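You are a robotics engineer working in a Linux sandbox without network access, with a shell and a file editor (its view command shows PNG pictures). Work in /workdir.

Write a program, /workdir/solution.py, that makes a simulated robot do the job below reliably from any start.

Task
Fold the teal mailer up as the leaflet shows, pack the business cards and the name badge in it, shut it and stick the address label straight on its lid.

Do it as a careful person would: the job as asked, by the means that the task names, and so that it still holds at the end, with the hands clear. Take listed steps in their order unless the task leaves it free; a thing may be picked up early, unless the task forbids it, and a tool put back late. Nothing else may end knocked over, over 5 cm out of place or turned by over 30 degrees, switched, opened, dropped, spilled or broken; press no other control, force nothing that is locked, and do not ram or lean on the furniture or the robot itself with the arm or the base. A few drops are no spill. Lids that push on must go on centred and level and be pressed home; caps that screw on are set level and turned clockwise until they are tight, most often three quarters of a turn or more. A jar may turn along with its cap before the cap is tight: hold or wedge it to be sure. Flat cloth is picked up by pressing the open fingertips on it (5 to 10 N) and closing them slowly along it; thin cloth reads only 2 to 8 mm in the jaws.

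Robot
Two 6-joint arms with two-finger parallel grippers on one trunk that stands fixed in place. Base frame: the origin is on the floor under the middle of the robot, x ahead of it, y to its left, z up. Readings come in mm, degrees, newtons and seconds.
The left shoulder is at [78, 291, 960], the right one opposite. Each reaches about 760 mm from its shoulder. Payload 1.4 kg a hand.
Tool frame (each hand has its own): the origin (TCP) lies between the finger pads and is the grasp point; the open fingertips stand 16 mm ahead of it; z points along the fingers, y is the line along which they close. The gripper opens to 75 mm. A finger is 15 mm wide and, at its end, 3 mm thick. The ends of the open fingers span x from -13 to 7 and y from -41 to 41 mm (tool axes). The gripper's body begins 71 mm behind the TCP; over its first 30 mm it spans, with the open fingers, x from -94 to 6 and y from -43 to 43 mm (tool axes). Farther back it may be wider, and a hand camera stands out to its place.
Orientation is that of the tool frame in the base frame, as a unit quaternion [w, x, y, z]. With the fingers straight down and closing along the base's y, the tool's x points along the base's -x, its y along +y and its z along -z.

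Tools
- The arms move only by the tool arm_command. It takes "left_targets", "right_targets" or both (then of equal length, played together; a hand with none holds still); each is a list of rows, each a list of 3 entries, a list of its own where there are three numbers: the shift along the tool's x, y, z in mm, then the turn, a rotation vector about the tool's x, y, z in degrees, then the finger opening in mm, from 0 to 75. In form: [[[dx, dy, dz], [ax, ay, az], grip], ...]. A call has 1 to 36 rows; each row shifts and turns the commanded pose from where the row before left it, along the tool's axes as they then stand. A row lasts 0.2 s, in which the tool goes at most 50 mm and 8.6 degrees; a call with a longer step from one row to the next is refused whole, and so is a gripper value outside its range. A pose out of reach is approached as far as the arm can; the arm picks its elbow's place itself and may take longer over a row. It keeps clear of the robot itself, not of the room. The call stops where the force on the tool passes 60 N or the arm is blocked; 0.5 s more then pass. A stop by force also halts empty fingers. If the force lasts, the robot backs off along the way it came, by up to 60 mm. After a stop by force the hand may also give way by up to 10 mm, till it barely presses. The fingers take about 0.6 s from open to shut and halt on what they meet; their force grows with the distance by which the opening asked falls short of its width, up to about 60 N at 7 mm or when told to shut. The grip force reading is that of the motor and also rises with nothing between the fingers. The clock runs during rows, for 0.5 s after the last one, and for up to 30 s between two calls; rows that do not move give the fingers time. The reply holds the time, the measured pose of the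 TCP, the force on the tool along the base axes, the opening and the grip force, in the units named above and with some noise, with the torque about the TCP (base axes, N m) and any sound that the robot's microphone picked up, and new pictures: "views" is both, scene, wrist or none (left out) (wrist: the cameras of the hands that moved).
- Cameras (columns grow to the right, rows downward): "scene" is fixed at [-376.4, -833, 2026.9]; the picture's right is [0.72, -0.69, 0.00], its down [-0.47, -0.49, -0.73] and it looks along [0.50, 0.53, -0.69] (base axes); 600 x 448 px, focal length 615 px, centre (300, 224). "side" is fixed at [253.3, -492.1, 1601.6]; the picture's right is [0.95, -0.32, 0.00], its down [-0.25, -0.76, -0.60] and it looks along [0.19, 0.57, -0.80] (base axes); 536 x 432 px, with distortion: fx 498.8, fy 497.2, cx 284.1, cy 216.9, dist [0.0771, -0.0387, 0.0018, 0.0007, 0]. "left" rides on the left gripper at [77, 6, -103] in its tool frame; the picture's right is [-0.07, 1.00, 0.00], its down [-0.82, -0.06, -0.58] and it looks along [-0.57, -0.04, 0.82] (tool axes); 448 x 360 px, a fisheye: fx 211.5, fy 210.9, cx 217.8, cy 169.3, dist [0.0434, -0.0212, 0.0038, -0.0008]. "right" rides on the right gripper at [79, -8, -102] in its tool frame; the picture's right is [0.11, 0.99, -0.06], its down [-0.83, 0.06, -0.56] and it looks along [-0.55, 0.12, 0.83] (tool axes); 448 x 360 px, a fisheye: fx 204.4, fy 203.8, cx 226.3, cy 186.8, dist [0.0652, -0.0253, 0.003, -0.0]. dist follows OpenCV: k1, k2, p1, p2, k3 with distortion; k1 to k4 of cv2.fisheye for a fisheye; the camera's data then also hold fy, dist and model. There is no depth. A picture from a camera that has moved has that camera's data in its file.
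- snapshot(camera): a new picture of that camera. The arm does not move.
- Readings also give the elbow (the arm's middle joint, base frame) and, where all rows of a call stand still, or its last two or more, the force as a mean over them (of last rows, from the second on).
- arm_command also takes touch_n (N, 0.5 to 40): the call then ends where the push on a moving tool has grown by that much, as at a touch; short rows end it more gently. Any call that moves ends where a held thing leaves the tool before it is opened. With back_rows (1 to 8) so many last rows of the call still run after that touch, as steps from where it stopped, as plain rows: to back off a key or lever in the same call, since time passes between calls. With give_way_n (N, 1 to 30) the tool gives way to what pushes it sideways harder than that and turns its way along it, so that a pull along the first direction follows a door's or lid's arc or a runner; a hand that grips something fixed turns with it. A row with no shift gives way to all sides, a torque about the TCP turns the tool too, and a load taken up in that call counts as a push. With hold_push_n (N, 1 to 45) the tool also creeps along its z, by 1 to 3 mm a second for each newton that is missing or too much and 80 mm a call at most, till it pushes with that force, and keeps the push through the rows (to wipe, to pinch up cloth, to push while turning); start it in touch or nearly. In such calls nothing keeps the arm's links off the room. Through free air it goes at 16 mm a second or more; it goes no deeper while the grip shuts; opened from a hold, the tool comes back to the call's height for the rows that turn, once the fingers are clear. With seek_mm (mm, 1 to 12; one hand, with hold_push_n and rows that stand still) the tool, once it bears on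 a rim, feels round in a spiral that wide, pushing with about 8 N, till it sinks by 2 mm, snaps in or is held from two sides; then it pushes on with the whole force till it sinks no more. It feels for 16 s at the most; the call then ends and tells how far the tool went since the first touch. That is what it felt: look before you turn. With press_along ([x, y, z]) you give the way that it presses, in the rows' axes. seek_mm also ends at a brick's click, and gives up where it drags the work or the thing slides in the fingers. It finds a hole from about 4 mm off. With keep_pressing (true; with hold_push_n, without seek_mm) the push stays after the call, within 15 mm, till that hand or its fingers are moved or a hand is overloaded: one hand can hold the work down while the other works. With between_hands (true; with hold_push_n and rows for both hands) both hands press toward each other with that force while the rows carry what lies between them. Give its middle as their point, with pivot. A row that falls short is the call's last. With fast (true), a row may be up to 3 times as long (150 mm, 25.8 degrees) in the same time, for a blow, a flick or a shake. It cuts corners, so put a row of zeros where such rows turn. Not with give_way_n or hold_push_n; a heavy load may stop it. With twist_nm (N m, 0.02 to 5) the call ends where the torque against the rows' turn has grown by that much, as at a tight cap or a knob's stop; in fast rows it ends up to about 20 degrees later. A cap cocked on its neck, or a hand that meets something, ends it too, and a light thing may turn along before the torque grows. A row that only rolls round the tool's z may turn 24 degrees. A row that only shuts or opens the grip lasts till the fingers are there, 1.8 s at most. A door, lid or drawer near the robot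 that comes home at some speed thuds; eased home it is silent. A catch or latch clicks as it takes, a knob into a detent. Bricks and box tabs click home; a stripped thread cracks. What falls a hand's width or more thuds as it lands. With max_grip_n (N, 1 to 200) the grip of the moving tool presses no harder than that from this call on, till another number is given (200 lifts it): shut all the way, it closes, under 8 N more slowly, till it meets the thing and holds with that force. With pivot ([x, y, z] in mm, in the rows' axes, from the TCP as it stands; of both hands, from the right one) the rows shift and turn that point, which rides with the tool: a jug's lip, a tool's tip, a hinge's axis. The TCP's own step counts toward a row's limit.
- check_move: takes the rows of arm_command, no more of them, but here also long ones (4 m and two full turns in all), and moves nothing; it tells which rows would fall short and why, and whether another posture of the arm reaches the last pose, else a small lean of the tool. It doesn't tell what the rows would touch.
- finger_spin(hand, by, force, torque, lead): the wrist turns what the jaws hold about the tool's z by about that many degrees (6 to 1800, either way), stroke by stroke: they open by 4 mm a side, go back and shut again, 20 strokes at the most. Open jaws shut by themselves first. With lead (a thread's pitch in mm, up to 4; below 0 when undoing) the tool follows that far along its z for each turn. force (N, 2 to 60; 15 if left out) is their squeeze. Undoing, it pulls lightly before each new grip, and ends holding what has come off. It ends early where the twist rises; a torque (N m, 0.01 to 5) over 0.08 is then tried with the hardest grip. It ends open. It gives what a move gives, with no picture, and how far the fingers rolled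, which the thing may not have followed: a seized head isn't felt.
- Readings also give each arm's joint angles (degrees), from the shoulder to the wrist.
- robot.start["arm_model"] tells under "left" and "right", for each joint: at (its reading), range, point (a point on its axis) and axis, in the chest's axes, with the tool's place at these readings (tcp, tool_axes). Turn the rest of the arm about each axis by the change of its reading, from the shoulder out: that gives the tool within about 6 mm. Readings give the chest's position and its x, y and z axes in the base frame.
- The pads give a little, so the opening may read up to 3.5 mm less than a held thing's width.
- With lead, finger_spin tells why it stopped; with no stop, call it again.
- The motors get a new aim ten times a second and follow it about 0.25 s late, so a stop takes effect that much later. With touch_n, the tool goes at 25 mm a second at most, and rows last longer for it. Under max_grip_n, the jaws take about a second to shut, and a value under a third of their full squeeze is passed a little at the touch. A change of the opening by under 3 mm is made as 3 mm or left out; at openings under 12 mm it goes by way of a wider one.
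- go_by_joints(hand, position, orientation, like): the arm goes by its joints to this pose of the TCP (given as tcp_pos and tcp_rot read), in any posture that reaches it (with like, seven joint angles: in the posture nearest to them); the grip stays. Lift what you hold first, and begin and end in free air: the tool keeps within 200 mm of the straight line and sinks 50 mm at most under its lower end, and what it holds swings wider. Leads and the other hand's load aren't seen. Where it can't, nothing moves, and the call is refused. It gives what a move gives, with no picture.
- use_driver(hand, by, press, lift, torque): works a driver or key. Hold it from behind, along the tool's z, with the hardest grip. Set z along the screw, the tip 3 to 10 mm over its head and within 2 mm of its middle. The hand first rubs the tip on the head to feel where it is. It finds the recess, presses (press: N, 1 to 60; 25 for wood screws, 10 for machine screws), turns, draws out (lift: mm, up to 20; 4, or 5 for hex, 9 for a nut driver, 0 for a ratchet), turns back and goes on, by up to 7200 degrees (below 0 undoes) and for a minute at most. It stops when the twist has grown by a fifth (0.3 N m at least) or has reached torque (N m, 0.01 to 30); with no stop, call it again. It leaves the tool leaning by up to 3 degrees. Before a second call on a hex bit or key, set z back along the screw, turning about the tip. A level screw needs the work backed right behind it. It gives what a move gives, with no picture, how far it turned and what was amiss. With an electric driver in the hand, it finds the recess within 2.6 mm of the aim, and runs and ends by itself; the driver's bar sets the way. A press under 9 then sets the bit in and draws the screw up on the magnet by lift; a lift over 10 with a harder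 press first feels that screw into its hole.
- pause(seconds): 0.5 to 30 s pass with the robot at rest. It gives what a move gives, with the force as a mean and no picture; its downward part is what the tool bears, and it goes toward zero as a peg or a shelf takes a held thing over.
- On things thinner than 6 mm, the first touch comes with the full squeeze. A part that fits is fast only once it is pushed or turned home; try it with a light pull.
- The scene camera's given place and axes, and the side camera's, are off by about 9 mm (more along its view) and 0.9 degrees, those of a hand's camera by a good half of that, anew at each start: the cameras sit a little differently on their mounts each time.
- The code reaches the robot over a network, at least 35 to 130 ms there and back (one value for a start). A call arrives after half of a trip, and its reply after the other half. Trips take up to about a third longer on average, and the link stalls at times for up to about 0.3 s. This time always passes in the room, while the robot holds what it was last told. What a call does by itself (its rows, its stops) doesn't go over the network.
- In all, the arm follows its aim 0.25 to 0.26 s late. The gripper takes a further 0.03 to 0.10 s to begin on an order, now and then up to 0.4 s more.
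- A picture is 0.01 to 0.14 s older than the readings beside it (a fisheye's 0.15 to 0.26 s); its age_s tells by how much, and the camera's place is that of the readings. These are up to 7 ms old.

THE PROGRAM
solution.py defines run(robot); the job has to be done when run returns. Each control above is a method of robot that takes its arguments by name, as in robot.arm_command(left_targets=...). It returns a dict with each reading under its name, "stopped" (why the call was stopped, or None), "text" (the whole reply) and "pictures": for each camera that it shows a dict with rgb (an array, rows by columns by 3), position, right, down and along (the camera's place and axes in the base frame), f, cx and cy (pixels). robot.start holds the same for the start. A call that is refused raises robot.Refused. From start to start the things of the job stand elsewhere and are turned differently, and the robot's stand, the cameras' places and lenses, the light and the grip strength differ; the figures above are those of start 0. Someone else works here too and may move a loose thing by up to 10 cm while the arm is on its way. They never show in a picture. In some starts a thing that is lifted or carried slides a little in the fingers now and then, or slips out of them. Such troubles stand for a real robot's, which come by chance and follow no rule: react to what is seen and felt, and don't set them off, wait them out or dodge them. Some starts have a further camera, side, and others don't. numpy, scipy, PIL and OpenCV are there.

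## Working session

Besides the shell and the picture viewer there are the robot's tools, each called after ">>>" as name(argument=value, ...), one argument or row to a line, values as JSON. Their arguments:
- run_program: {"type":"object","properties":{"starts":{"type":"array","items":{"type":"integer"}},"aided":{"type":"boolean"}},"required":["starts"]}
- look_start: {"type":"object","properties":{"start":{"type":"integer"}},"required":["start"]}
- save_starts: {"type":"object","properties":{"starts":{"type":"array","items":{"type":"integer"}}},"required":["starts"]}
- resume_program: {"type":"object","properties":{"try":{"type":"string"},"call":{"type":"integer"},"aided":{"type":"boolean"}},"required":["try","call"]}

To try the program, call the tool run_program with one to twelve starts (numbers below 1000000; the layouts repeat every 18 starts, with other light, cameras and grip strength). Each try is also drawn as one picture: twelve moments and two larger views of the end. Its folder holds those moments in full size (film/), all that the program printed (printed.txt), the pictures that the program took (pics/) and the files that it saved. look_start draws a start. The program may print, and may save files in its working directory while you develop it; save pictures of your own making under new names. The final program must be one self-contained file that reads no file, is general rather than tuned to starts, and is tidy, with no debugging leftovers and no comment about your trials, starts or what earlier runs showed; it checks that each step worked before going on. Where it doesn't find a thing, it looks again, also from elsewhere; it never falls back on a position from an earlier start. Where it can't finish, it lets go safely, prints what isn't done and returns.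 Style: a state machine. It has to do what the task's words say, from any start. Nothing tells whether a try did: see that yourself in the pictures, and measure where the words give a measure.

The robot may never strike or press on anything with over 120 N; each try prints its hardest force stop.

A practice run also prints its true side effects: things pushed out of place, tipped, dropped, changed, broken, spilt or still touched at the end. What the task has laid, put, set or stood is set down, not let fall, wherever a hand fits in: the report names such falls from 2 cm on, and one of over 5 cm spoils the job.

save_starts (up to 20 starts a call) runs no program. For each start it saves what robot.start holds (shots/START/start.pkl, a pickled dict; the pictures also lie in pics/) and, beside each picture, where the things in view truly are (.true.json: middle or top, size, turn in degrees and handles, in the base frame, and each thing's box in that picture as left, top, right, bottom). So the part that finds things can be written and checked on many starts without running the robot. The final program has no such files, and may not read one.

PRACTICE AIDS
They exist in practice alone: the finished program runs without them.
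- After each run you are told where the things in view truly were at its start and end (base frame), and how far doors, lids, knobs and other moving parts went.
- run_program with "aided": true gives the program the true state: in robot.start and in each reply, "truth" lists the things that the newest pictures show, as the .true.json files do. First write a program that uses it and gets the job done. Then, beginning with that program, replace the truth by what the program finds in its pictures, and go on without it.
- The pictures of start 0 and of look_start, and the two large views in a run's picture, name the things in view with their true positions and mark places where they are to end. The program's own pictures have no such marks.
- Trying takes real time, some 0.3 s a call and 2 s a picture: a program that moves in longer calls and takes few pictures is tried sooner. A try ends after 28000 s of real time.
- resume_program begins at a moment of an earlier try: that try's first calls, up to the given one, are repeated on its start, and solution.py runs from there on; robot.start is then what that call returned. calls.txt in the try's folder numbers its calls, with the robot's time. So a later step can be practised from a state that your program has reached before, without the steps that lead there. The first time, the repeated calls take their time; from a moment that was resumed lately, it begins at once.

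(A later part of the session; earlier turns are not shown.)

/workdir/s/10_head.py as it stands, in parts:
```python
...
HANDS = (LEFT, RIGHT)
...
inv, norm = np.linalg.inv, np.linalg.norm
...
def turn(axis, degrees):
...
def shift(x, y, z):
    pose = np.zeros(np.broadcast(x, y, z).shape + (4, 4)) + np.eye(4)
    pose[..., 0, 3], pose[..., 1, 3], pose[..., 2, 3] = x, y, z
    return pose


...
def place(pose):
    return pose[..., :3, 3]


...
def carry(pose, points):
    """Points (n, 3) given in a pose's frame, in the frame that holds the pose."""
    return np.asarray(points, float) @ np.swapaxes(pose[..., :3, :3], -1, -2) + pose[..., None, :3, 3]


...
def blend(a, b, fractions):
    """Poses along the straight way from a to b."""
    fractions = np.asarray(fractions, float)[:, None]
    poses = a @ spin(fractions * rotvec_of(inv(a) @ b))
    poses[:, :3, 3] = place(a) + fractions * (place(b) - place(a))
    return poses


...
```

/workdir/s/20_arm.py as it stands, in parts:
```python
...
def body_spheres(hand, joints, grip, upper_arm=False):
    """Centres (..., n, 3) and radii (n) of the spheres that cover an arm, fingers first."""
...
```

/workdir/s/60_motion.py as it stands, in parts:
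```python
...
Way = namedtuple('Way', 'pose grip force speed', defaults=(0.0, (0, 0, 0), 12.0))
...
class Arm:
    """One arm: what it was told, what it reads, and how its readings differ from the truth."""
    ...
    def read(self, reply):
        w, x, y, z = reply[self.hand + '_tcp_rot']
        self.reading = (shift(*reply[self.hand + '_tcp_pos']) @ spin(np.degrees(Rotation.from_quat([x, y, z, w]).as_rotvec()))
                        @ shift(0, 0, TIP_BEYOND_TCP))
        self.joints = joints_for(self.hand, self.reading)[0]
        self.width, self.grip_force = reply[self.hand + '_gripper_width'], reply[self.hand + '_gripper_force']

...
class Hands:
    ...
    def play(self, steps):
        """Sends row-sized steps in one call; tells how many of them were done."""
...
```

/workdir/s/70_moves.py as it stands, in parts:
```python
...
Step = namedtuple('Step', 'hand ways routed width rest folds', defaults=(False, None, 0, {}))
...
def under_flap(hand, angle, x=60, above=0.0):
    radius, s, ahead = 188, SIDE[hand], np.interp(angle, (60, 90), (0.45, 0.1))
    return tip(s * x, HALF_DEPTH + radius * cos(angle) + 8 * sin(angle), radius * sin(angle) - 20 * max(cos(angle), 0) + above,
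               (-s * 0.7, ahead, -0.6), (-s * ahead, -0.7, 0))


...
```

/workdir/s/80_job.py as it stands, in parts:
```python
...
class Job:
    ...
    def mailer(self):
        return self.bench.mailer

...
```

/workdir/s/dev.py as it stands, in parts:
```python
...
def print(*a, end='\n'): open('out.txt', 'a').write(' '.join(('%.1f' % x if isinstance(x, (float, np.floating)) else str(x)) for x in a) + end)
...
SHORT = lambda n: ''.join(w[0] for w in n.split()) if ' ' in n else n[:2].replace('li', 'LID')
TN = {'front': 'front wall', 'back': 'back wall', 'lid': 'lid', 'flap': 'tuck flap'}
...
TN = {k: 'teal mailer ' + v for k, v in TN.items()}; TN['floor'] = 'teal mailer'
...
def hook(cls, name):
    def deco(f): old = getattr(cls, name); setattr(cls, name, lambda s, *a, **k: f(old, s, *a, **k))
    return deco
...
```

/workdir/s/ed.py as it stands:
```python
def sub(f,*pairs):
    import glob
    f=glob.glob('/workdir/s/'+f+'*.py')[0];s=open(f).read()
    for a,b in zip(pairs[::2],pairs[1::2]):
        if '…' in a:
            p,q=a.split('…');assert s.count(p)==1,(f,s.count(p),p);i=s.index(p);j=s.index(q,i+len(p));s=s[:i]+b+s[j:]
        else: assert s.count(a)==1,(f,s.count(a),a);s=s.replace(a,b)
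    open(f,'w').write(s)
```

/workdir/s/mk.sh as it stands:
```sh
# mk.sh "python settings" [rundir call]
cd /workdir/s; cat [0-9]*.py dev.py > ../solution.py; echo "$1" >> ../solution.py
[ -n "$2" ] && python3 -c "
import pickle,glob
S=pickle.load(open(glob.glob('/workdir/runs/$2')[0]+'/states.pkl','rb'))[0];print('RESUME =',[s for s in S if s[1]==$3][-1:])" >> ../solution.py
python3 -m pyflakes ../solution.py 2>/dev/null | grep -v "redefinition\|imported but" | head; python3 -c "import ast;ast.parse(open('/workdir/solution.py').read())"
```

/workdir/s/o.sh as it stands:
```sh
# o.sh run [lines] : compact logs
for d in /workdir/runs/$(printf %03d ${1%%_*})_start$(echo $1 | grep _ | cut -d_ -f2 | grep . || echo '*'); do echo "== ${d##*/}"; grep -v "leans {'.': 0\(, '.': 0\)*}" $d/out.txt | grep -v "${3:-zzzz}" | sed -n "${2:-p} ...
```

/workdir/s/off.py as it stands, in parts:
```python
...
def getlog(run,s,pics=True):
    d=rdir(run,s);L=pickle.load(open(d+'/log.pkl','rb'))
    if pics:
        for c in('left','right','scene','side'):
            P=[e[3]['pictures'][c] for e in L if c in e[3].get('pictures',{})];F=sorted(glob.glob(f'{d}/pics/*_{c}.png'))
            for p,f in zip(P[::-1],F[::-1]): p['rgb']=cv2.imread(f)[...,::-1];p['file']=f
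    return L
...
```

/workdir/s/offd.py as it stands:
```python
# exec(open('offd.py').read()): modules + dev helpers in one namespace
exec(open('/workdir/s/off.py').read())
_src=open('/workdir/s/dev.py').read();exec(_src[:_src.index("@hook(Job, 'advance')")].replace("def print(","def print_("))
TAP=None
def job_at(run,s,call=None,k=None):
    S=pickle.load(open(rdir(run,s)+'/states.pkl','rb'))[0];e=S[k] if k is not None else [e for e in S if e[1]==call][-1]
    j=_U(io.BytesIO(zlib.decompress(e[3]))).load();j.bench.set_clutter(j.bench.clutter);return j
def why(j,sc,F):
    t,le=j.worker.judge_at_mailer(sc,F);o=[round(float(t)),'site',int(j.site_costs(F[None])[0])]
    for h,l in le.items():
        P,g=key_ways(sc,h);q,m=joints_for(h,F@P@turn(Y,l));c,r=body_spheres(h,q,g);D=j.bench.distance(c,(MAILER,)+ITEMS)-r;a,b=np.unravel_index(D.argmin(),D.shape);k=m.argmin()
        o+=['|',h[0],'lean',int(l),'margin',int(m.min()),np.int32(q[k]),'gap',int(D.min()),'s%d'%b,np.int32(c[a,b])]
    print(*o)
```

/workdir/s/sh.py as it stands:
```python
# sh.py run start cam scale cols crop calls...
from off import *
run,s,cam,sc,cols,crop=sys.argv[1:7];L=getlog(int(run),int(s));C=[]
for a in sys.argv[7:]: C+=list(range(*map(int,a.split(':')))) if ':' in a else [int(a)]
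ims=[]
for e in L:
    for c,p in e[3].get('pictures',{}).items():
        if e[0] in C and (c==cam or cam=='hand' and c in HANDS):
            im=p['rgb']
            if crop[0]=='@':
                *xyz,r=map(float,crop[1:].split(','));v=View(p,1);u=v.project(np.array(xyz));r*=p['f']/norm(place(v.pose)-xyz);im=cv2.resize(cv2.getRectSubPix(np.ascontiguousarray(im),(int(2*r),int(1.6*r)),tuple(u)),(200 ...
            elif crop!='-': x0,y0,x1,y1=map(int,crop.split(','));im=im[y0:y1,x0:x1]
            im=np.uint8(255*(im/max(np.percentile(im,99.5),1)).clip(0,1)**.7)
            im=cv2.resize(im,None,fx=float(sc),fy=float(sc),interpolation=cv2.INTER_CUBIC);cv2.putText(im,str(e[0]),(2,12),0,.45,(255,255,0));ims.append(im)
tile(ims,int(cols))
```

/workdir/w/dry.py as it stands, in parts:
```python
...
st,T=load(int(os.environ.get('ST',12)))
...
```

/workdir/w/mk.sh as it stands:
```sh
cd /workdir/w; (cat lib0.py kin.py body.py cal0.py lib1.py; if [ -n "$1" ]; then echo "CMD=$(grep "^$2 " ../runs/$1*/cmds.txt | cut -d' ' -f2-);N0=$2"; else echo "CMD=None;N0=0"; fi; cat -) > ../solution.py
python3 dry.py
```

>>> resume_program(
  try="070_start5",
  call=174,
  aided=true,
)

```text
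start 5: the program ran to its end; ended at 372 s after 55 calls; force stops 0; side effects: none; picture: runs/071_start5/film.png
truly, at the start (base frame, mm): teal mailer middle [428.0, 38.0, 754.0], turned -95.0 degrees; business cards middle [471.0, -292.0, 762.0], turned 172.0 degrees; teal mailer inside top [432.0, 38.0, 755.0], turned -95.0 degrees; name badge middle [328.0, -326.0, 761.0], turned 157.0 degrees; address label middle [622.0, 307.0, 828.0], turned -91.0 degrees; teal mailer right front ear middle [334.0, -76.0, 754.0], turned to -0.0 degrees (shut 90.0, open 0.0); teal mailer right inner wall middle [410.0, -153.0, 754.0], turned to 0.0 degrees (shut 90.0, open 0.0); teal mailer right wall top middle [413.0, -122.0, 754.0], turned to 0.0 degrees (shut 90.0, open 0.0); teal mailer right outer wall middle [416.0, -91.0, 754.0], turned to 0.0 degrees (shut 90.0, open 0.0); teal mailer front wall middle [345.0, 46.0, 754.0], turned to 0.0 degrees (shut 90.0, open 0.0); teal mailer right back ear middle [498.0, -92.0, 754.0], turned to 0.0 degrees (shut 90.0, open 0.0); teal mailer back wall middle [512.0, 30.0, 754.0], turned to -0.0 degrees (shut 90.0, open 0.0); teal mailer right lid wing middle [585.0, -91.0, 754.0], turned to 0.0 degrees (shut 90.0, open 0.0); teal mailer left front ear middle [358.0, 168.0, 754.0], turned to -0.0 degrees (shut 90.0, open 0.0); teal mailer left inner wall middle [446.0, 229.0, 754.0], turned to 0.0 degrees (shut 90.0, open 0.0); teal mailer lid middle [594.0, 22.0, 754.0], turned to -0.0 degrees (shut 90.0, open 0.0)
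truly, at the end (base frame, mm): teal mailer middle [397.0, 12.0, 754.0], turned -96.0 degrees; business cards middle [471.0, -292.0, 762.0], turned 172.0 degrees; teal mailer inside top [401.0, 11.0, 755.0], turned -96.0 degrees; name badge middle [328.0, -326.0, 761.0], turned 157.0 degrees; address label middle [622.0, 307.0, 828.0], turned -91.0 degrees; teal mailer right back ear middle [467.0, -118.0, 754.0], turned to 0.1 degrees (shut 90.0, open 0.0); teal mailer right lid wing middle [554.0, -118.0, 754.0], turned to -0.1 degrees (shut 90.0, open 0.0); teal mailer right outer wall middle [385.0, -118.0, 754.0], turned to 0.0 degrees (shut 90.0, open 0.0); teal mailer right wall top middle [381.0, -149.0, 754.0], turned to 0.0 degrees (shut 90.0, open 0.0); teal mailer left back ear middle [491.0, 126.0, 754.0], turned to 0.2 degrees (shut 90.0, open 0.0); teal mailer right inner wall middle [378.0, -179.0, 754.0], turned to 0.0 degrees (shut 90.0, open 0.0); teal mailer right front ear middle [320.0, -104.0, 779.0], turned to 0.0 degrees (shut 90.0, open 0.0); teal mailer back wall middle [481.0, 4.0, 754.0], turned to -0.0 degrees (shut 90.0, open 0.0); teal mailer left front ear middle [344.0, 140.0, 779.0], turned to 0.0 degrees (shut 90.0, open 0.0); teal mailer left outer wall middle [410.0, 141.0, 754.0], turned to 0.2 degrees (shut 90.0, open 0.0); teal mailer front wall middle [332.0, 18.0, 780.0], turned to 67.9 degrees (shut 90.0, open 0.0)
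truly, parts that move: teal mailer right front ear turns from 90 (shut) to 0 (open) degrees: -0 at the start, -0 to -0 on the way, 0 at the end; teal mailer right inner wall turns from 90 (shut) to 0 (open) degrees: 0 at the start, 0 to 0 on the way, 0 at the end; teal mailer right wall top turns from 90 (shut) to 0 (open) degrees: 0 at the start, 0 to 0 on the way, 0 at the end; teal mailer right outer wall turns from 90 (shut) to 0 (open) degrees: 0 at the start, 0 to 0.1 on the way, 0 at the end; teal mailer front wall turns from 90 (shut) to 0 (open) degrees: 0 at the start, 0 to 115.6 on the way, 67.9 at the end; teal mailer right back ear turns from 90 (shut) to 0 (open) degrees: 0 at the start, 0 to 0.1 on the way, 0.1 at the end; teal mailer back wall turns from 90 (shut) to 0 (open) degrees: -0 at the start, -0 to 1.4 on the way, -0 at the end; teal mailer right lid wing turns from 90 (shut) to 0 (open) degrees: 0 at the start, -0.5 to 0 on the way, -0.1 at the end
```

```bash
cd /workdir/s && sh o.sh 71; cat > tr.py <<'E'
# tr.py run start 'panel,panel' [a:b] : true centres (mailer frame at first sight) per picture call
exec(open('/workdir/s/offd.py').read())
L=getlog(int(sys.argv[1]),int(sys.argv[2]),False);N=sys.argv[3].split(',');a,b=map(int,(sys.argv[4] if len(sys.argv)>4 else '0:99999').split(':'));F=None;last=None;T={}
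for n,name,k,r,_ in L:
    T.update({t['name']:t for t in r.get('truth',[])})
    if not(a<=n<=b) or 'teal mailer' not in T or 'pictures' not in r: continue
    if F is None: F=inv(shift(*T['teal mailer']['centre'])@turn(Z,T['teal mailer']['yaw']))
    o=' '.join('%s %d,%d,%d'%(SHORT(p),*carry(F,[t['centre']])[0].round())+('/%d'%t['now'] if 'now' in t else '') for p in N for t in [T.get(TN.get(p,p))] if t)
    if o!=last: print(n,o)
    last=o
E
python3 tr.py 71 5 'floor,flap,right wing,left wing,right inner,left inner'
```

```text
== 071_start5
#174 t318 lift_lid
 site 0 [390.6 4.6 756.3] -101.0 0.0 [0 3.8]
 .181 l e1,0,0 w1.3 M0,0/0/0 
 .187 r e0,0,0 w0.0 M0,0/0/0 
 .191 r e0,-1,0 w0.0 M0,0/0/0 
 .195 l e0,-2,0 w1.3 M-1,-3/0/8 
 .199 r e3,3,0 w0.0 M-6,-4/2/7 
 .203 l e-2,-1,1 w1.3 M-5,0/2/3 fr=72
 .207 l e1,-1,1 w26.2 M-9,-5/5/0 
 .212 l e0,-1,1 w40.3 M-8,-5/5/0 
 .216 r e-1,-1,1 w0.0 M-8,-5/5/0 
 .221 r e-1,-3,-4 w0.0 M-8,-5/5/0 ba=-0
 .225 l e3,0,0 w40.3 M-7,-3/5/0 ba=-0
 T 389,12,756/-95 fr=68
#229 t372 lift_lid
#229 t372 real 65 cpu 2
0 fl 0,0,0 rw 115,168,0/0 lw -113,168,0/0 li -192,0,0/0
178 fl 0,0,0 rw 114,169,0/0 lw -113,168,0/0 li -192,-1,0/0
182 fl 0,0,0 fl -1,246,0/0 rw 113,169,0/0 lw -113,168,0/0 li -192,-2,0/0
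192 fl 0,-3,27 fl 1,243,13/0 rw 114,165,32/0 lw -113,168,0/0 li -192,-4,6/0
193 fl 0,-3,27 fl 1,243,13/0 rw 114,165,31/0 lw -113,168,0/0 li -192,-4,6/0
196 fl -6,-4,24 fl -11,242,13/0 rw 104,167,30/0 lw -113,168,0/0 li -197,-10,5/0
200 fl -5,0,3 fl -13,245,25/0 rw 104,171,17/0 lw -113,168,0/0 li -196,-7,6/0
201 fl -5,0,3 fl -13,245,25/0 rw 104,171,17/0 lw -113,168,0/0 li -196,-7,5/0
204 fl -9,-5,0 fl -32,240,0/0 rw 89,173,0/0 lw -113,168,0/0 li -200,-23,1/0
209 fl -8,-5,0 fl -32,241,0/0 rw 90,173,0/0 lw -113,168,0/0 li -201,-22,1/0
213 fl -8,-5,0 fl -32,241,0/0 rw 90,173,0/0 lw -138,153,1/1 li -201,-22,1/0
222 fl -6,-3,0 fl -30,243,0/0 rw 91,176,0/0 lw -138,153,1/1 li -198,-21,1/0
226 fl -6,-3,0 fl -30,243,0/0 rw 91,176,0/0 lw -138,153,1/1 ri 185,14,0/0 li -198,-21,1/0
```

```bash
cd /workdir/s && python3 - <<'E'
from ed import sub
sub('70',"               (-s * 0.7, ahead, -0.6), (-s * ahead, -0.7, 0))","               (-s * 0.7, ahead, -np.interp(angle, (8, 20, 28, 52), (0.6, 0.15, 0.25, 0.6))), (-s * ahead, -0.7, 0))",
"Step(hand, [Way(under_flap(hand, 8))]),","Step(hand, [Way(under_flap(hand, 8)), Way(under_flap(hand, 20), speed=9)]),","for a in range(16, 89, 12)]","for a in range(28, 89, 12)]")
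E
sh mk.sh "USE_TRUTH=True;VERBOSE=1;CAMS=('scene','other');LIMIT=1" 070_start16 314
```

```text
(no output)
```

>>> resume_program(
  try="070_start16",
  call=314,
  aided=true,
)

```text
start 16: the program ran to its end; ended at 772 s after 64 calls; force stops 0; side effects: none; picture: runs/072_start16/film.png
truly, at the start (base frame, mm): teal mailer middle [382.0, -102.0, 749.0], turned -94.0 degrees; business cards middle [408.0, -388.0, 757.0], turned -72.0 degrees; teal mailer inside top [386.0, -102.0, 750.0], turned -94.0 degrees; name badge middle [514.0, -302.0, 756.0], turned -98.0 degrees; address label middle [452.0, 235.0, 823.0], turned -63.0 degrees; teal mailer left front ear middle [309.0, 27.0, 749.0], turned to -0.0 degrees (shut 90.0, open 0.0); teal mailer right wall top middle [370.0, -262.0, 749.0], turned to 0.0 degrees (shut 90.0, open 0.0); teal mailer right inner wall middle [368.0, -293.0, 749.0], turned to 0.0 degrees (shut 90.0, open 0.0); teal mailer right front ear middle [291.0, -218.0, 749.0], turned to -0.0 degrees (shut 90.0, open 0.0); teal mailer right outer wall middle [373.0, -231.0, 749.0], turned to 0.0 degrees (shut 90.0, open 0.0); teal mailer front wall middle [299.0, -95.0, 749.0], turned to 0.0 degrees (shut 90.0, open 0.0); teal mailer left outer wall middle [392.0, 28.0, 749.0], turned to 0.0 degrees (shut 90.0, open 0.0); teal mailer left wall top middle [394.0, 59.0, 749.0], turned to 0.0 degrees (shut 90.0, open 0.0); teal mailer right back ear middle [456.0, -230.0, 749.0], turned to 0.0 degrees (shut 90.0, open 0.0); teal mailer left inner wall middle [397.0, 90.0, 749.0], turned to 0.0 degrees (shut 90.0, open 0.0); teal mailer left back ear middle [474.0, 14.0, 749.0], turned to 0.0 degrees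 (shut 90.0, open 0.0)
truly, at the end (base frame, mm): teal mailer middle [394.0, -1.0, 749.0], turned -83.0 degrees; business cards middle [538.0, -433.0, 757.0], turned -14.0 degrees; teal mailer inside top [398.0, 0.0, 750.0], turned -83.0 degrees; name badge middle [341.0, -416.0, 756.0], turned 158.0 degrees; address label middle [452.0, 235.0, 823.0], turned -63.0 degrees; teal mailer tuck flap middle [460.0, 8.0, 940.0], turned to 0.7 degrees (shut 90.0, open 0.0); teal mailer left lid wing middle [443.0, 121.0, 862.0], turned to 1.2 degrees (shut 90.0, open 0.0); teal mailer lid middle [458.0, 8.0, 860.0], turned to 6.9 degrees (shut 90.0, open 0.0); teal mailer right lid wing middle [472.0, -106.0, 862.0], turned to 1.6 degrees (shut 90.0, open 0.0); teal mailer right inner wall middle [408.0, -111.0, 812.0], turned to 71.7 degrees (shut 90.0, open 0.0); teal mailer left back ear middle [416.0, 101.0, 780.0], turned to 91.4 degrees (shut 90.0, open 0.0); teal mailer left front ear middle [347.0, 94.0, 779.0], turned to 85.8 degrees (shut 90.0, open 0.0); teal mailer back wall middle [453.0, 7.0, 778.0], turned to 81.7 degrees (shut 90.0, open 0.0); teal mailer right wall top middle [412.0, -137.0, 797.0], turned to 31.0 degrees (shut 90.0, open 0.0); teal mailer right back ear middle [442.0, -95.0, 779.0], turned to 86.6 degrees (shut 90.0, open 0.0); teal mailer front wall middle [336.0, -8.0, 777.0], turned to 84.2 degrees (shut 90.0, open 0.0)
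truly, parts that move: teal mailer left front ear turns from 90 (shut) to 0 (open) degrees: -0 at the start, -4 to 144.6 on the way, 85.8 at the end; teal mailer right wall top turns from 90 (shut) to 0 (open) degrees: 0 at the start, -0.3 to 58.4 on the way, 31 at the end; teal mailer right inner wall turns from 90 (shut) to 0 (open) degrees: 0 at the start, 0 to 126.2 on the way, 71.7 at the end; teal mailer right front ear turns from 90 (shut) to 0 (open) degrees: -0 at the start, -4 to 158 on the way, 89.9 at the end; teal mailer right outer wall turns from 90 (shut) to 0 (open) degrees: 0 at the start, -0.1 to 90.4 on the way, 51.7 at the end; teal mailer front wall turns from 90 (shut) to 0 (open) degrees: 0 at the start, 0 to 141.1 on the way, 84.2 at the end; teal mailer left outer wall turns from 90 (shut) to 0 (open) degrees: 0 at the start, 0 to 6.4 on the way, 0.7 at the end; teal mailer left wall top turns from 90 (shut) to 0 (open) degrees: 0 at the start, 0 to 3 on the way, 1.2 at the end
```

```bash
cd /workdir/s && sh o.sh 72
```

```text
== 072_start16
#314 t710 fold_sides
 site 0 [395.8 1.2 747.9] -80.7 0.0 [0]
 .318 l e0,0,0 w1.4 M0,0/0/0 
 .322 r e-1,-1,0 w0.0 M0,0/0/0 
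 .325 l e-2,-1,-1 w1.4 M-4,-2/0/16 fr=79 lo=6
 .328 r e0,1,0 w0.0 M-5,-2/0/16 fr=79 lo=6
 .331 l e-2,0,-1 w1.4 M-1,2/0/0 fr=89 ro=35 rt=7 ri=6
 .335 r e-2,8,6 w25.3 M-2,2/1/0 fr=89 rbe=90 rt=34 ri=110
 !#336 stop row 5 (right hand): the held thing left the tool
 .339 l e-1,-1,-1 w26.4 M-2,2/1/0 rt=35 ri=111
 .342 l e0,-1,-1 w26.4 M-2,2/1/0 rt=36 ri=111
 .345 r e-3,6,4 w6.1 M-5,0/0/2 rfe=90 rbe=90 rt=51 ri=126
 .348 r e-20,8,3 w6.6 M-4,2/1/0 ba=79 rfe=90 rbe=90 rt=56 ri=124
 .351 r e-28,7,3 w8.7 M-4,2/1/0 ba=80 rfe=90 rbe=90 rt=58 ri=122
 .354 r e-35,7,2 w10.5 M-4,2/1/0 ba=80 rfe=90 rbe=90 rt=58 ri=122
 .357 r e-41,8,2 w12.4 M-4,2/1/0 ba=80 rfe=90 rbe=90 rt=58 ri=122
 .360 r e-44,8,2 w14.1 M-5,2/1/0 ba=81 rfe=90 rbe=90 rt=58 ri=122
 .363 r e-48,9,2 w15.5 M-5,2/1/0 ba=81 rfe=90 rbe=90 rt=58 ri=121
 .366 r e-53,9,1 w17.0 M-5,2/1/0 ba=82 rfe=90 rbe=90 rt=58 ri=122
 .369 r e-57,9,1 w18.9 M-5,2/1/0 ba=82 rfe=90 rbe=90 rt=57 ri=122
 .374 r e1,-2,-2 w36.6 M-7,-7/-2/0 rfe=90 ro=52 rt=31 ri=72
 T 397,5,748/-82 fr=84 ba=82 LID=7 lfe=86 lbe=91 rfe=90 rbe=87 ro=52 rt=31 ri=72
#378 t771 fold_sides
#378 t771 real 97 cpu 2
```

```bash
cd /workdir/s && sh o.sh 63_12 | grep -A24 "fold_sides" | sed -n '7,20p'; sh o.sh 62_4 | grep -A24 "fold_sides" | sed -n '7,20p'; python3 sh.py 72 16 hand 1.6 3 @412,-98,785,75 335 342 345 351 369 374
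```

```text
 site 0 [405.2 25.5 758.7] -80.8 2.9 [2.9]
 leans {'r': 0, 'l': -6}
 !#355 heard: click, click
 T 417,11,759/-81 fr=89 ba=88 LID=6 lfe=94 lbe=87 lo=90 lt=97 li=93 rfe=90 rbe=90 ro=90 rt=90 ri=89
#363 t848 fold_sides
#363 t848 pack
 site 0 [417 10.6 758.7] -81.4 0.0 [0]
 easiest 0 0.0 0
 ~#371 business cards [ 581 -367 806] 173 2
 T 417,10,759/-82 fr=89 ba=88 LID=6 lfe=94 lbe=87 lo=88 lt=97 li=84 rfe=90 rbe=90 ro=90 rt=90 ri=89
 ~#375 business cards [403 -29 841] -172 1
 ~#378 business cards [425 -23 769] -172 0
 T 418,11,759/-81 fr=89 ba=89 LID=6 lfe=94 lbe=90 lo=90 lt=97 li=84 rfe=90 rbe=90 ro=90 rt=90 ri=89
#383 t898 pack
```

View /workdir/w/a.png

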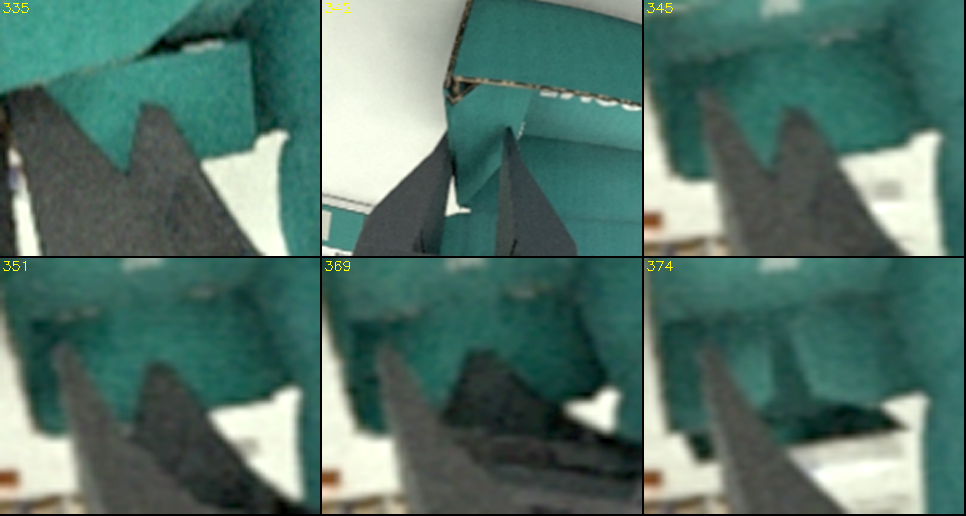

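```bash
cd /workdir/s && for r in 60 61 62; do sh o.sh $r | grep -B12 "click" | grep -v "^#\|site\|leans\|T " | cut -c1-90 | head -15; done; grep -n -i "lever\|shear" /workdir/w/steps.txt | head
```

```text
 .441 r e0,0,-1 w1.4 M0,1/0/0 
 .444 l e-1,-1,0 w0.0 M0,1/0/0 
 .447 r e1,-1,-1 w1.4 M6,-2/0/18 
 .450 l e0,-1,-1 w0.0 M6,-2/0/18 
 .453 r e2,-1,-2 w1.4 M1,-1/0/0 lo=35 lt=7 li=6
 .457 l e1,5,5 w25.3 M1,-1/0/0 lfe=94 lt=102 li=45
 .460 r e0,0,0 w26.2 M0,0/0/0 lfe=94 lt=102 li=43
 .463 r e1,-1,1 w26.2 M0,0/0/0 lfe=94 lt=102 li=43
variant 0 1
 .466 l e4,4,4 w6.4 M6,-1/0/2 lfe=90 lt=74 li=104
 .469 l e37,8,2 w7.8 M14,4/-1/0 lfe=90 lt=82 li=98
 !#470 heard: click, click
 .406 l e0,1,0 w1.6 M-1,0/1/0 fr=89 ro=34 rt=7 ri=6
 .410 r e-1,4,4 w23.9 M-1,1/1/0 fr=89 rbe=91 rt=39 ri=110
 .413 l e1,-1,1 w26.5 M-2,2/1/0 rfe=92 rbe=89 rt=39 ri=111
 .416 l e0,-1,2 w26.5 M-2,1/1/0 rfe=92 rbe=89 rt=40 ri=111
 .419 r e-3,3,2 w6.9 M-4,-1/2/1 rfe=90 rbe=90 rt=52 ri=124
 .422 r e-14,2,0 w8.5 M1,-1/2/0 ba=80 rfe=90 rbe=90 rt=58 ri=122
 .425 r e-24,3,-1 w9.9 M-1,1/2/0 ba=81 rfe=90 rbe=90 rt=59 ri=121
 .428 r e-39,6,-2 w10.3 M-8,4/2/0 ba=81 rfe=90 rbe=90 rt=61 ri=119
 .431 r e-45,7,-2 w12.2 M-8,4/2/0 ba=82 rfe=90 rbe=90 rt=65 ri=115
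 .434 r e-50,7,-2 w13.3 M-8,4/2/0 ba=82 rfe=90 rbe=90 rt=70 ri=110
 .437 r e-54,7,-2 w15.0 M-9,4/2/0 ba=83 rfe=90 rbe=90 rt=78 ri=102
 .440 r e-57,8,-2 w16.8 M-9,4/2/0 ba=83 LID=4 rfe=90 rbe=90
 !#441 heard: click, click
--
 .459 r e1,-3,-3 w1.4 M0,-3/0/0 
```

```bash
cd /workdir/s && wc /workdir/w/steps.txt; grep -n -i -B1 -A3 "side\|click\|tab" /workdir/w/steps.txt | cut -c1-260 | head -50; for r in 56 57 58 59; do sh o.sh $r | grep -B3 "click" | grep -v "^#\|site\|leans\|T " | cut -c1-90 | head -9; done
```

```text
  82  193 5805 /workdir/w/steps.txt
18-    z=np.array([-s*sind(phi)*cosd(f),sind(f),-cosd(phi)*cosd(f)]);return b.O(z,[0,-1,0])
19:def side(b,h):
20-    s=-1 if h==L else 1
21-    b.mv(h,*[((s*(103+95*cosd(a)),0,95*sind(a)),fork(b,s,50),0) for a in(15,30,45,60,75,90)],v=12,views='both')
22-    for phi,g,z in((50,50,45),(25,50,45),(5,48,42),(0,38,28),(0,25,18),(0,0,18)):
--
26-    return Bq@(A@[s*55,0,32]+[0,-55,0])+[0,0,lift],b.MR@Bq@A@frame([-s*.75,0,-1],x=[s,0,0]),0
27:def raise_side(b,h):
28-    s=-1 if h==L else 1;o=R if h==L else L
29-    Q=b.O([-s*.3,1,-.8],[s,0,0])
30-    b.mv(h,((s*170,-90,60),Q,0),((s*150,-80,6),Q,0))
--
36-    b.mv(h,((s*150,-50,20),Q,0),((s*190,-80,30),Q,0),((s*210,-60,40),fork(b,s,50),0),((s*200,0,45),fork(b,s,50),0),views='both')
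37:def side(b,h):
38-    s=-1 if h==L else 1
39-    b.mv(h,*[((s*(103+95*cosd(a)),0,95*sind(a)),fork(b,s,50),0) for a in(45,60,75,90)],v=12,views='both')
40-    for phi,g,z in((50,50,45),(25,50,45),(5,48,42),(0,38,28),(0,25,18),(0,0,18)):
41-        b.mv(h,((s*(104-g/2*cosd(phi)-(g==0)*6),0,z+g/2*sind(phi)),fork(b,s,phi),g),(None,None,g),(None,None,g),v=8,w=5,views='both')
42:def sidepose(b,s,roll=0):
43-    Bq=ry(np.radians(s*roll));return Bq@[-s*2.5,-5,28]+[s*100.6,0,0],b.MR@Bq@b.MR.T@fork(b,s,0,25),0
44:def side(b,h):
45-    s=-1 if h==L else 1
46-    b.mv(h,*[((s*(103+95*cosd(a)),0,95*sind(a)),fork(b,s,p),0) for a,p in((45,60),(60,55),(75,50),(90,50))],v=12,views='both')
47-    for phi,g,z,f in((50,50,45,0),(25,50,45,0),(5,48,40,0),(0,38,26,0),(-5,25,22,0),(-8,0,22,5),(-8,0,22,5),(-14,0,22,10),(-20,0,22,15),(-4,0,22,3),(-2,7,24,0)):
 .426 r e-35,12,-1 w6.7 M-37,11/0/0 ba=83 rfe=90 rbe=90 rt=59 ri=121
 .428 r e-42,13,-2 w8.5 M-45,14/0/0 ba=83 rfe=90 rbe=90 rt=66 ri=114
 .430 r e-47,14,-3 w10.8 M-50,15/-1/0 ba=83 rfe=90 rbe=90 rt=76 ri=104
 !#431 heard: click, click
--
 .463 l e3,3,3 w8.5 M2,-1/0/1 ba=86 lfe=89 lt=77 li=98
 .465 l e21,4,0 w6.4 M22,3/1/0 ba=86 lfe=90 lt=73 li=107 rfe=95
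 .467 l e26,5,-1 w8.5 M28,5/0/0 ba=86 lfe=90 lt=82 li=99 rfe=95
 !#468 heard: click, click
 .422 r e-56,9,-3 w12.4 M-14,8/1/0 ba=82 rfe=90 rbe=90 rt=73 ri=107
 .424 r e-60,9,-3 w14.3 M-14,8/1/0 ba=83 rfe=90 rbe=90 rt=80 ri=101
 .426 r e-63,10,-3 w15.9 M-14,8/1/0 ba=83 rfe=90 rbe=90
 !#427 heard: click, click
--
 .459 l e4,5,5 w6.2 M5,-2/0/1 lfe=90 lt=74 li=104
 .461 l e26,9,4 w6.2 M11,6/0/1 lfe=90 lt=76 li=104
 .463 l e39,11,2 w7.8 M15,8/0/0 lfe=90 lt=82 li=99
 !#464 heard: click, click
 .466 l e7,5,5 w8.1 M7,0/0/1 lfe=90 lt=76 li=98
 .469 l e24,6,1 w6.9 M9,4/-1/0 lfe=90 lt=78 li=103
 .472 l e34,7,1 w8.3 M11,5/-1/0 lfe=90 lt=83 li=97
 !#473 heard: click, click
```

```bash
cd /workdir/s && cat > /tmp/h.py <<'E'
USE_TRUTH=True;VERBOSE=1;CAMS=('scene','other');LIMIT=1;CHUNK=1;CHUNK_IF="len(script[0].ways)>12"
@hook(Job,'perform')
def _(old,s,script,*a,**k):
    i=[k for k,st in enumerate(script) if st.folds][0];st=script[i];W=[st.ways[k] for k in (1,3,4)]
    for a,b in ((4,5),(7,8),(10,11),(13,14)):
        A,B=st.ways[a],st.ways[b];n=5 if a==4 else 2;F=np.arange(1,n+1)/n
        W+=[B._replace(pose=p) for p in blend(A.pose,B.pose,F)]
    global VERBOSE
    VERBOSE=0;s.worker.play(script[:i],s.mailer.pose);VERBOSE=1
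    s.worker.play([st._replace(ways=W,folds={})],s.mailer.pose);raise SystemExit
E
sh mk.sh "$(cat /tmp/h.py)" 070_start16 314
```

```text
(no output)
```

>>> resume_program(
  try="070_start16",
  call=314,
  aided=true,
)

```text
start 16: the program ran to its end; ended at 743 s after 49 calls; force stops 0; side effects: post box front is still touched; post box right side is still touched; post box right inner is still touched; picture: runs/073_start16/film.png
truly, at the start (base frame, mm): teal mailer middle [382.0, -102.0, 749.0], turned -94.0 degrees; business cards middle [408.0, -388.0, 757.0], turned -72.0 degrees; teal mailer inside top [386.0, -102.0, 750.0], turned -94.0 degrees; name badge middle [514.0, -302.0, 756.0], turned -98.0 degrees; address label middle [452.0, 235.0, 823.0], turned -63.0 degrees; teal mailer left front ear middle [309.0, 27.0, 749.0], turned to -0.0 degrees (shut 90.0, open 0.0); teal mailer right wall top middle [370.0, -262.0, 749.0], turned to 0.0 degrees (shut 90.0, open 0.0); teal mailer right inner wall middle [368.0, -293.0, 749.0], turned to 0.0 degrees (shut 90.0, open 0.0); teal mailer right front ear middle [291.0, -218.0, 749.0], turned to -0.0 degrees (shut 90.0, open 0.0); teal mailer right outer wall middle [373.0, -231.0, 749.0], turned to 0.0 degrees (shut 90.0, open 0.0); teal mailer front wall middle [299.0, -95.0, 749.0], turned to 0.0 degrees (shut 90.0, open 0.0); teal mailer left outer wall middle [392.0, 28.0, 749.0], turned to 0.0 degrees (shut 90.0, open 0.0); teal mailer left wall top middle [394.0, 59.0, 749.0], turned to 0.0 degrees (shut 90.0, open 0.0); teal mailer right back ear middle [456.0, -230.0, 749.0], turned to 0.0 degrees (shut 90.0, open 0.0); teal mailer left inner wall middle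 [397.0, 90.0, 749.0], turned to 0.0 degrees (shut 90.0, open 0.0); teal mailer left back ear middle [474.0, 14.0, 749.0], turned to 0.0 degrees (shut 90.0, open 0.0)
truly, at the end (base frame, mm): teal mailer middle [394.0, -1.0, 749.0], turned -80.0 degrees; business cards middle [538.0, -433.0, 757.0], turned -14.0 degrees; name badge middle [341.0, -416.0, 756.0], turned 158.0 degrees; address label middle [452.0, 235.0, 823.0], turned -63.0 degrees; teal mailer right inner wall middle [407.0, -76.0, 791.0], turned to 89.3 degrees (shut 90.0, open 0.0); teal mailer right wall top middle [410.0, -98.0, 809.0], turned to 42.1 degrees (shut 90.0, open 0.0); teal mailer right outer wall middle [411.0, -100.0, 778.0], turned to 90.3 degrees (shut 90.0, open 0.0); teal mailer right front ear middle [379.0, -102.0, 777.0], turned to 94.2 degrees (shut 90.0, open 0.0); teal mailer right back ear middle [448.0, -91.0, 781.0], turned to 92.8 degrees (shut 90.0, open 0.0); teal mailer left front ear middle [346.0, 92.0, 777.0], turned to 85.9 degrees (shut 90.0, open 0.0); teal mailer front wall middle [339.0, -10.0, 778.0], turned to 89.1 degrees (shut 90.0, open 0.0); teal mailer left outer wall middle [372.0, 127.0, 749.0], turned to 0.7 degrees (shut 90.0, open 0.0); teal mailer left back ear middle [416.0, 102.0, 781.0], turned to 91.5 degrees (shut 90.0, open 0.0); teal mailer right lid wing middle [488.0, -101.0, 860.0], turned to 1.6 degrees (shut 90.0, open 0.0); teal mailer back wall middle [455.0, 9.0, 777.0], turned to 75.6 degrees (shut 90.0, open 0.0); teal mailer left wall top middle [367.0, 158.0, 750.0], turned to 1.2 degrees (shut 90.0, open 0.0)
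truly, parts that move: teal mailer left front ear turns from 90 (shut) to 0 (open) degrees: -0 at the start, -0 to 86.1 on the way, 85.9 at the end; teal mailer right wall top turns from 90 (shut) to 0 (open) degrees: 0 at the start, -0.3 to 62.7 on the way, 42.1 at the end; teal mailer right inner wall turns from 90 (shut) to 0 (open) degrees: 0 at the start, 0 to 89.3 on the way, 89.3 at the end; teal mailer right front ear turns from 90 (shut) to 0 (open) degrees: -0 at the start, -0 to 94.3 on the way, 94.2 at the end; teal mailer right outer wall turns from 90 (shut) to 0 (open) degrees: 0 at the start, 0 to 90.5 on the way, 90.3 at the end; teal mailer front wall turns from 90 (shut) to 0 (open) degrees: 0 at the start, 0 to 89.1 on the way, 89.1 at the end; teal mailer left outer wall turns from 90 (shut) to 0 (open) degrees: 0 at the start, 0 to 6.5 on the way, 0.7 at the end; teal mailer left wall top turns from 90 (shut) to 0 (open) degrees: 0 at the start, 0 to 2.9 on the way, 1.2 at the end
```

```bash
cd /workdir/s && sh o.sh 73;  python3 sh.py 73 16 hand 1.3 4 @412,-98,820,90 $(sh o.sh 73 | grep "^ \." | cut -c3-5 | sed -n '3,10p')
```

```text
== 073_start16
#314 t710 fold_sides
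 site 0 [395.8 1.2 747.9] -80.7 0.0 [0]
 .324 r e1,2,-1 w0.0 M-3,2/0/0 fr=89 ro=45 rt=7 ri=6
 .327 r e2,1,-1 w0.0 M-3,2/0/0 fr=89 ro=70 rt=7 ri=6
 .330 r e0,1,1 w0.0 M-3,2/0/0 fr=89 ro=83 rt=6 ri=6
 .333 r e1,2,1 w49.6 M-3,2/0/0 fr=89 rbe=91 ro=90 rt=9 ri=8
 .336 r e1,1,0 w49.6 M-3,2/0/0 fr=89 rbe=91 ro=90 rt=13 ri=12
 .339 r e0,2,2 w49.8 M-3,2/0/0 fr=89 rbe=92 ro=90 rt=18 ri=14
 .342 r e-2,3,3 w49.8 M-3,2/0/0 fr=89 rbe=92 ro=90 rt=26 ri=14
 .345 r e-2,3,5 w49.8 M-3,2/0/0 fr=89 rbe=93 ro=90 rt=35 ri=14
 .348 r e-1,3,4 w49.8 M-3,2/0/0 fr=89 rbe=96 ro=90 rt=51 ri=14
 .351 r e1,3,3 w49.8 M-3,2/0/0 fr=89 rbe=99 ro=90 rt=63 ri=18
 .354 r e0,4,4 w49.6 M-3,2/0/0 fr=89 rbe=98 ro=90 rt=58 ri=39
 .357 r e-2,5,5 w49.8 M-3,2/0/0 fr=89 rbe=96 ro=90 rt=49 ri=61
 .360 r e-2,6,6 w37.7 M-3,2/1/0 fr=89 rbe=94 ro=90 rt=45 ri=79
 .363 r e-4,6,7 w37.9 M-3,2/1/0 fr=89 rbe=93 ro=90 rt=42 ri=89
#363 t743 real 60 cpu 1
```

View /workdir/w/a.png

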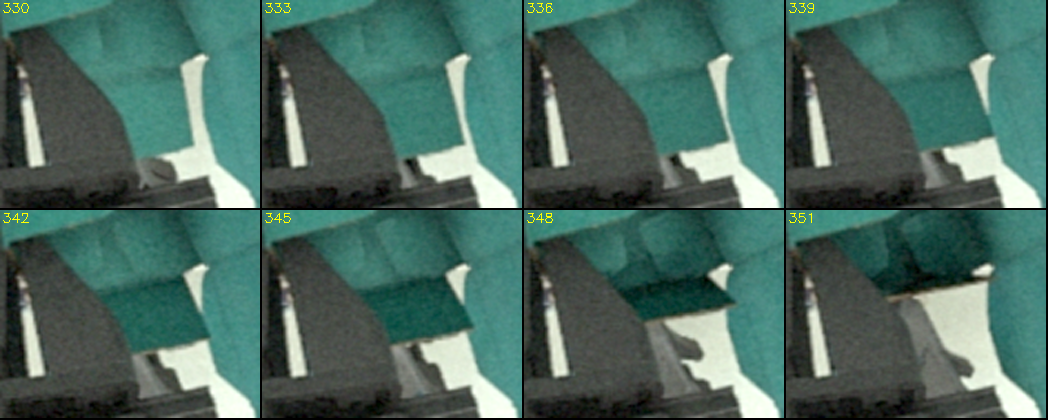

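```bash
cd /workdir/runs && for d in 0[4-7]*; do [ -f $d/out.txt ] && o=$(awk '/^#/{s=$3} s=="fold_back" && /ba=/{match($0,/ba=[-0-9]+( LID=[-0-9]+)?/);printf "%s%s; ",($1=="T"?"T ":""),substr($0,RSTART,RLENGTH)}' $d/out.txt) && [ -n "$o" ] && echo "$d $(grep -o "next_peak('back'[^)]*)" $d/solution.py) $o"; done | cut -c1-230 | tail -12
```

```text
054_start4 next_peak('back', 157, 87, 174) T ba=84; 
063_start12 next_peak('back', 157, 87, 174) T ba=85 LID=9; 
070_start16 next_peak('back', 157, 87, 174) T ba=84 LID=10; 
```

```bash
cd /workdir/s && cat > x.py <<'E'
exec(open('offd.py').read())
L=getlog(70,13,False)
for n,name,k,r,x in L[218:235]:
    ex=[(a,r[a]) for a in r if 'reach' in a]
    if ex or n==222:
        print(n,ex and ex[0][1][:230]);S={}
        for h in HANDS:
            a=Arm.__new__(Arm);a.hand=h;a.read(r);S[h]=body_spheres(h,a.joints,a.width,True);print(h,place(a.reading),a.joints,place(x[h][2]))
        (a,ar),(b,br)=S.values();D=norm(a[:,None]-b,axis=-1)-ar[:,None]-br;print(D.min(),np.unravel_index(D.argmin(),D.shape))
E
python3 x.py | cut -c1-260 | head -12
```

```text
222 []Traceback (most recent call last):
  File "/workdir/s/x.py", line 8, in <module>
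    a=Arm.__new__(Arm);a.hand=h;a.read(r);S[h]=body_spheres(h,a.joints,a.width,True);print(h,place(a.reading),a.joints,place(x[h][2]))
                                ~~~~~~^^^
  File "<string>", line 796, in read
KeyError: 'left_tcp_rot'
```

```bash
cd /workdir/s && cat > x.py <<'E'
exec(open('offd.py').read())
L=getlog(70,13,False);R={}
for n,name,k,r,x in L[:230]:
    ex=[(a,r[a]) for a in r if 'reach' in a];R.update(r)
    if ex or n==222:
        print(n,ex and ex[0][1][:230],[len(v) for v in k.values() if type(v)==list]);S={}
        for h in HANDS:
            a=Arm.__new__(Arm);a.hand=h;a.read(R);S[h]=body_spheres(h,a.joints,a.width,True);print(h,np.int32(place(a.reading)),np.int32(a.joints),np.int32(place(x[h][2])))
        (a,ar),(b,br)=S.values();D=norm(a[:,None]-b,axis=-1)-ar[:,None]-br;print(D.min(),*np.unravel_index(D.argmin(),D.shape))
E
python3 x.py | cut -c1-260 | head -12
```

```text
222 [] []
left [446  -3 918] [27 44 59 59 62 12] [445  -1 918]
right [ 441 -173  910] [  7  32  77  63  61 -15] [ 442 -173  915]
80.12676329256479 19 9
223 row 9 (row 9: the arm would meet the other arm; short by 14.0 mm and 2.0 degrees) [11]
left [446  -3 918] [27 44 59 59 62 12] [445  -1 918]
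right [ 297 -105  806] [ 37  28 106  47  88   1] [305 -93 786]
-8.466646791247747 17 37
```

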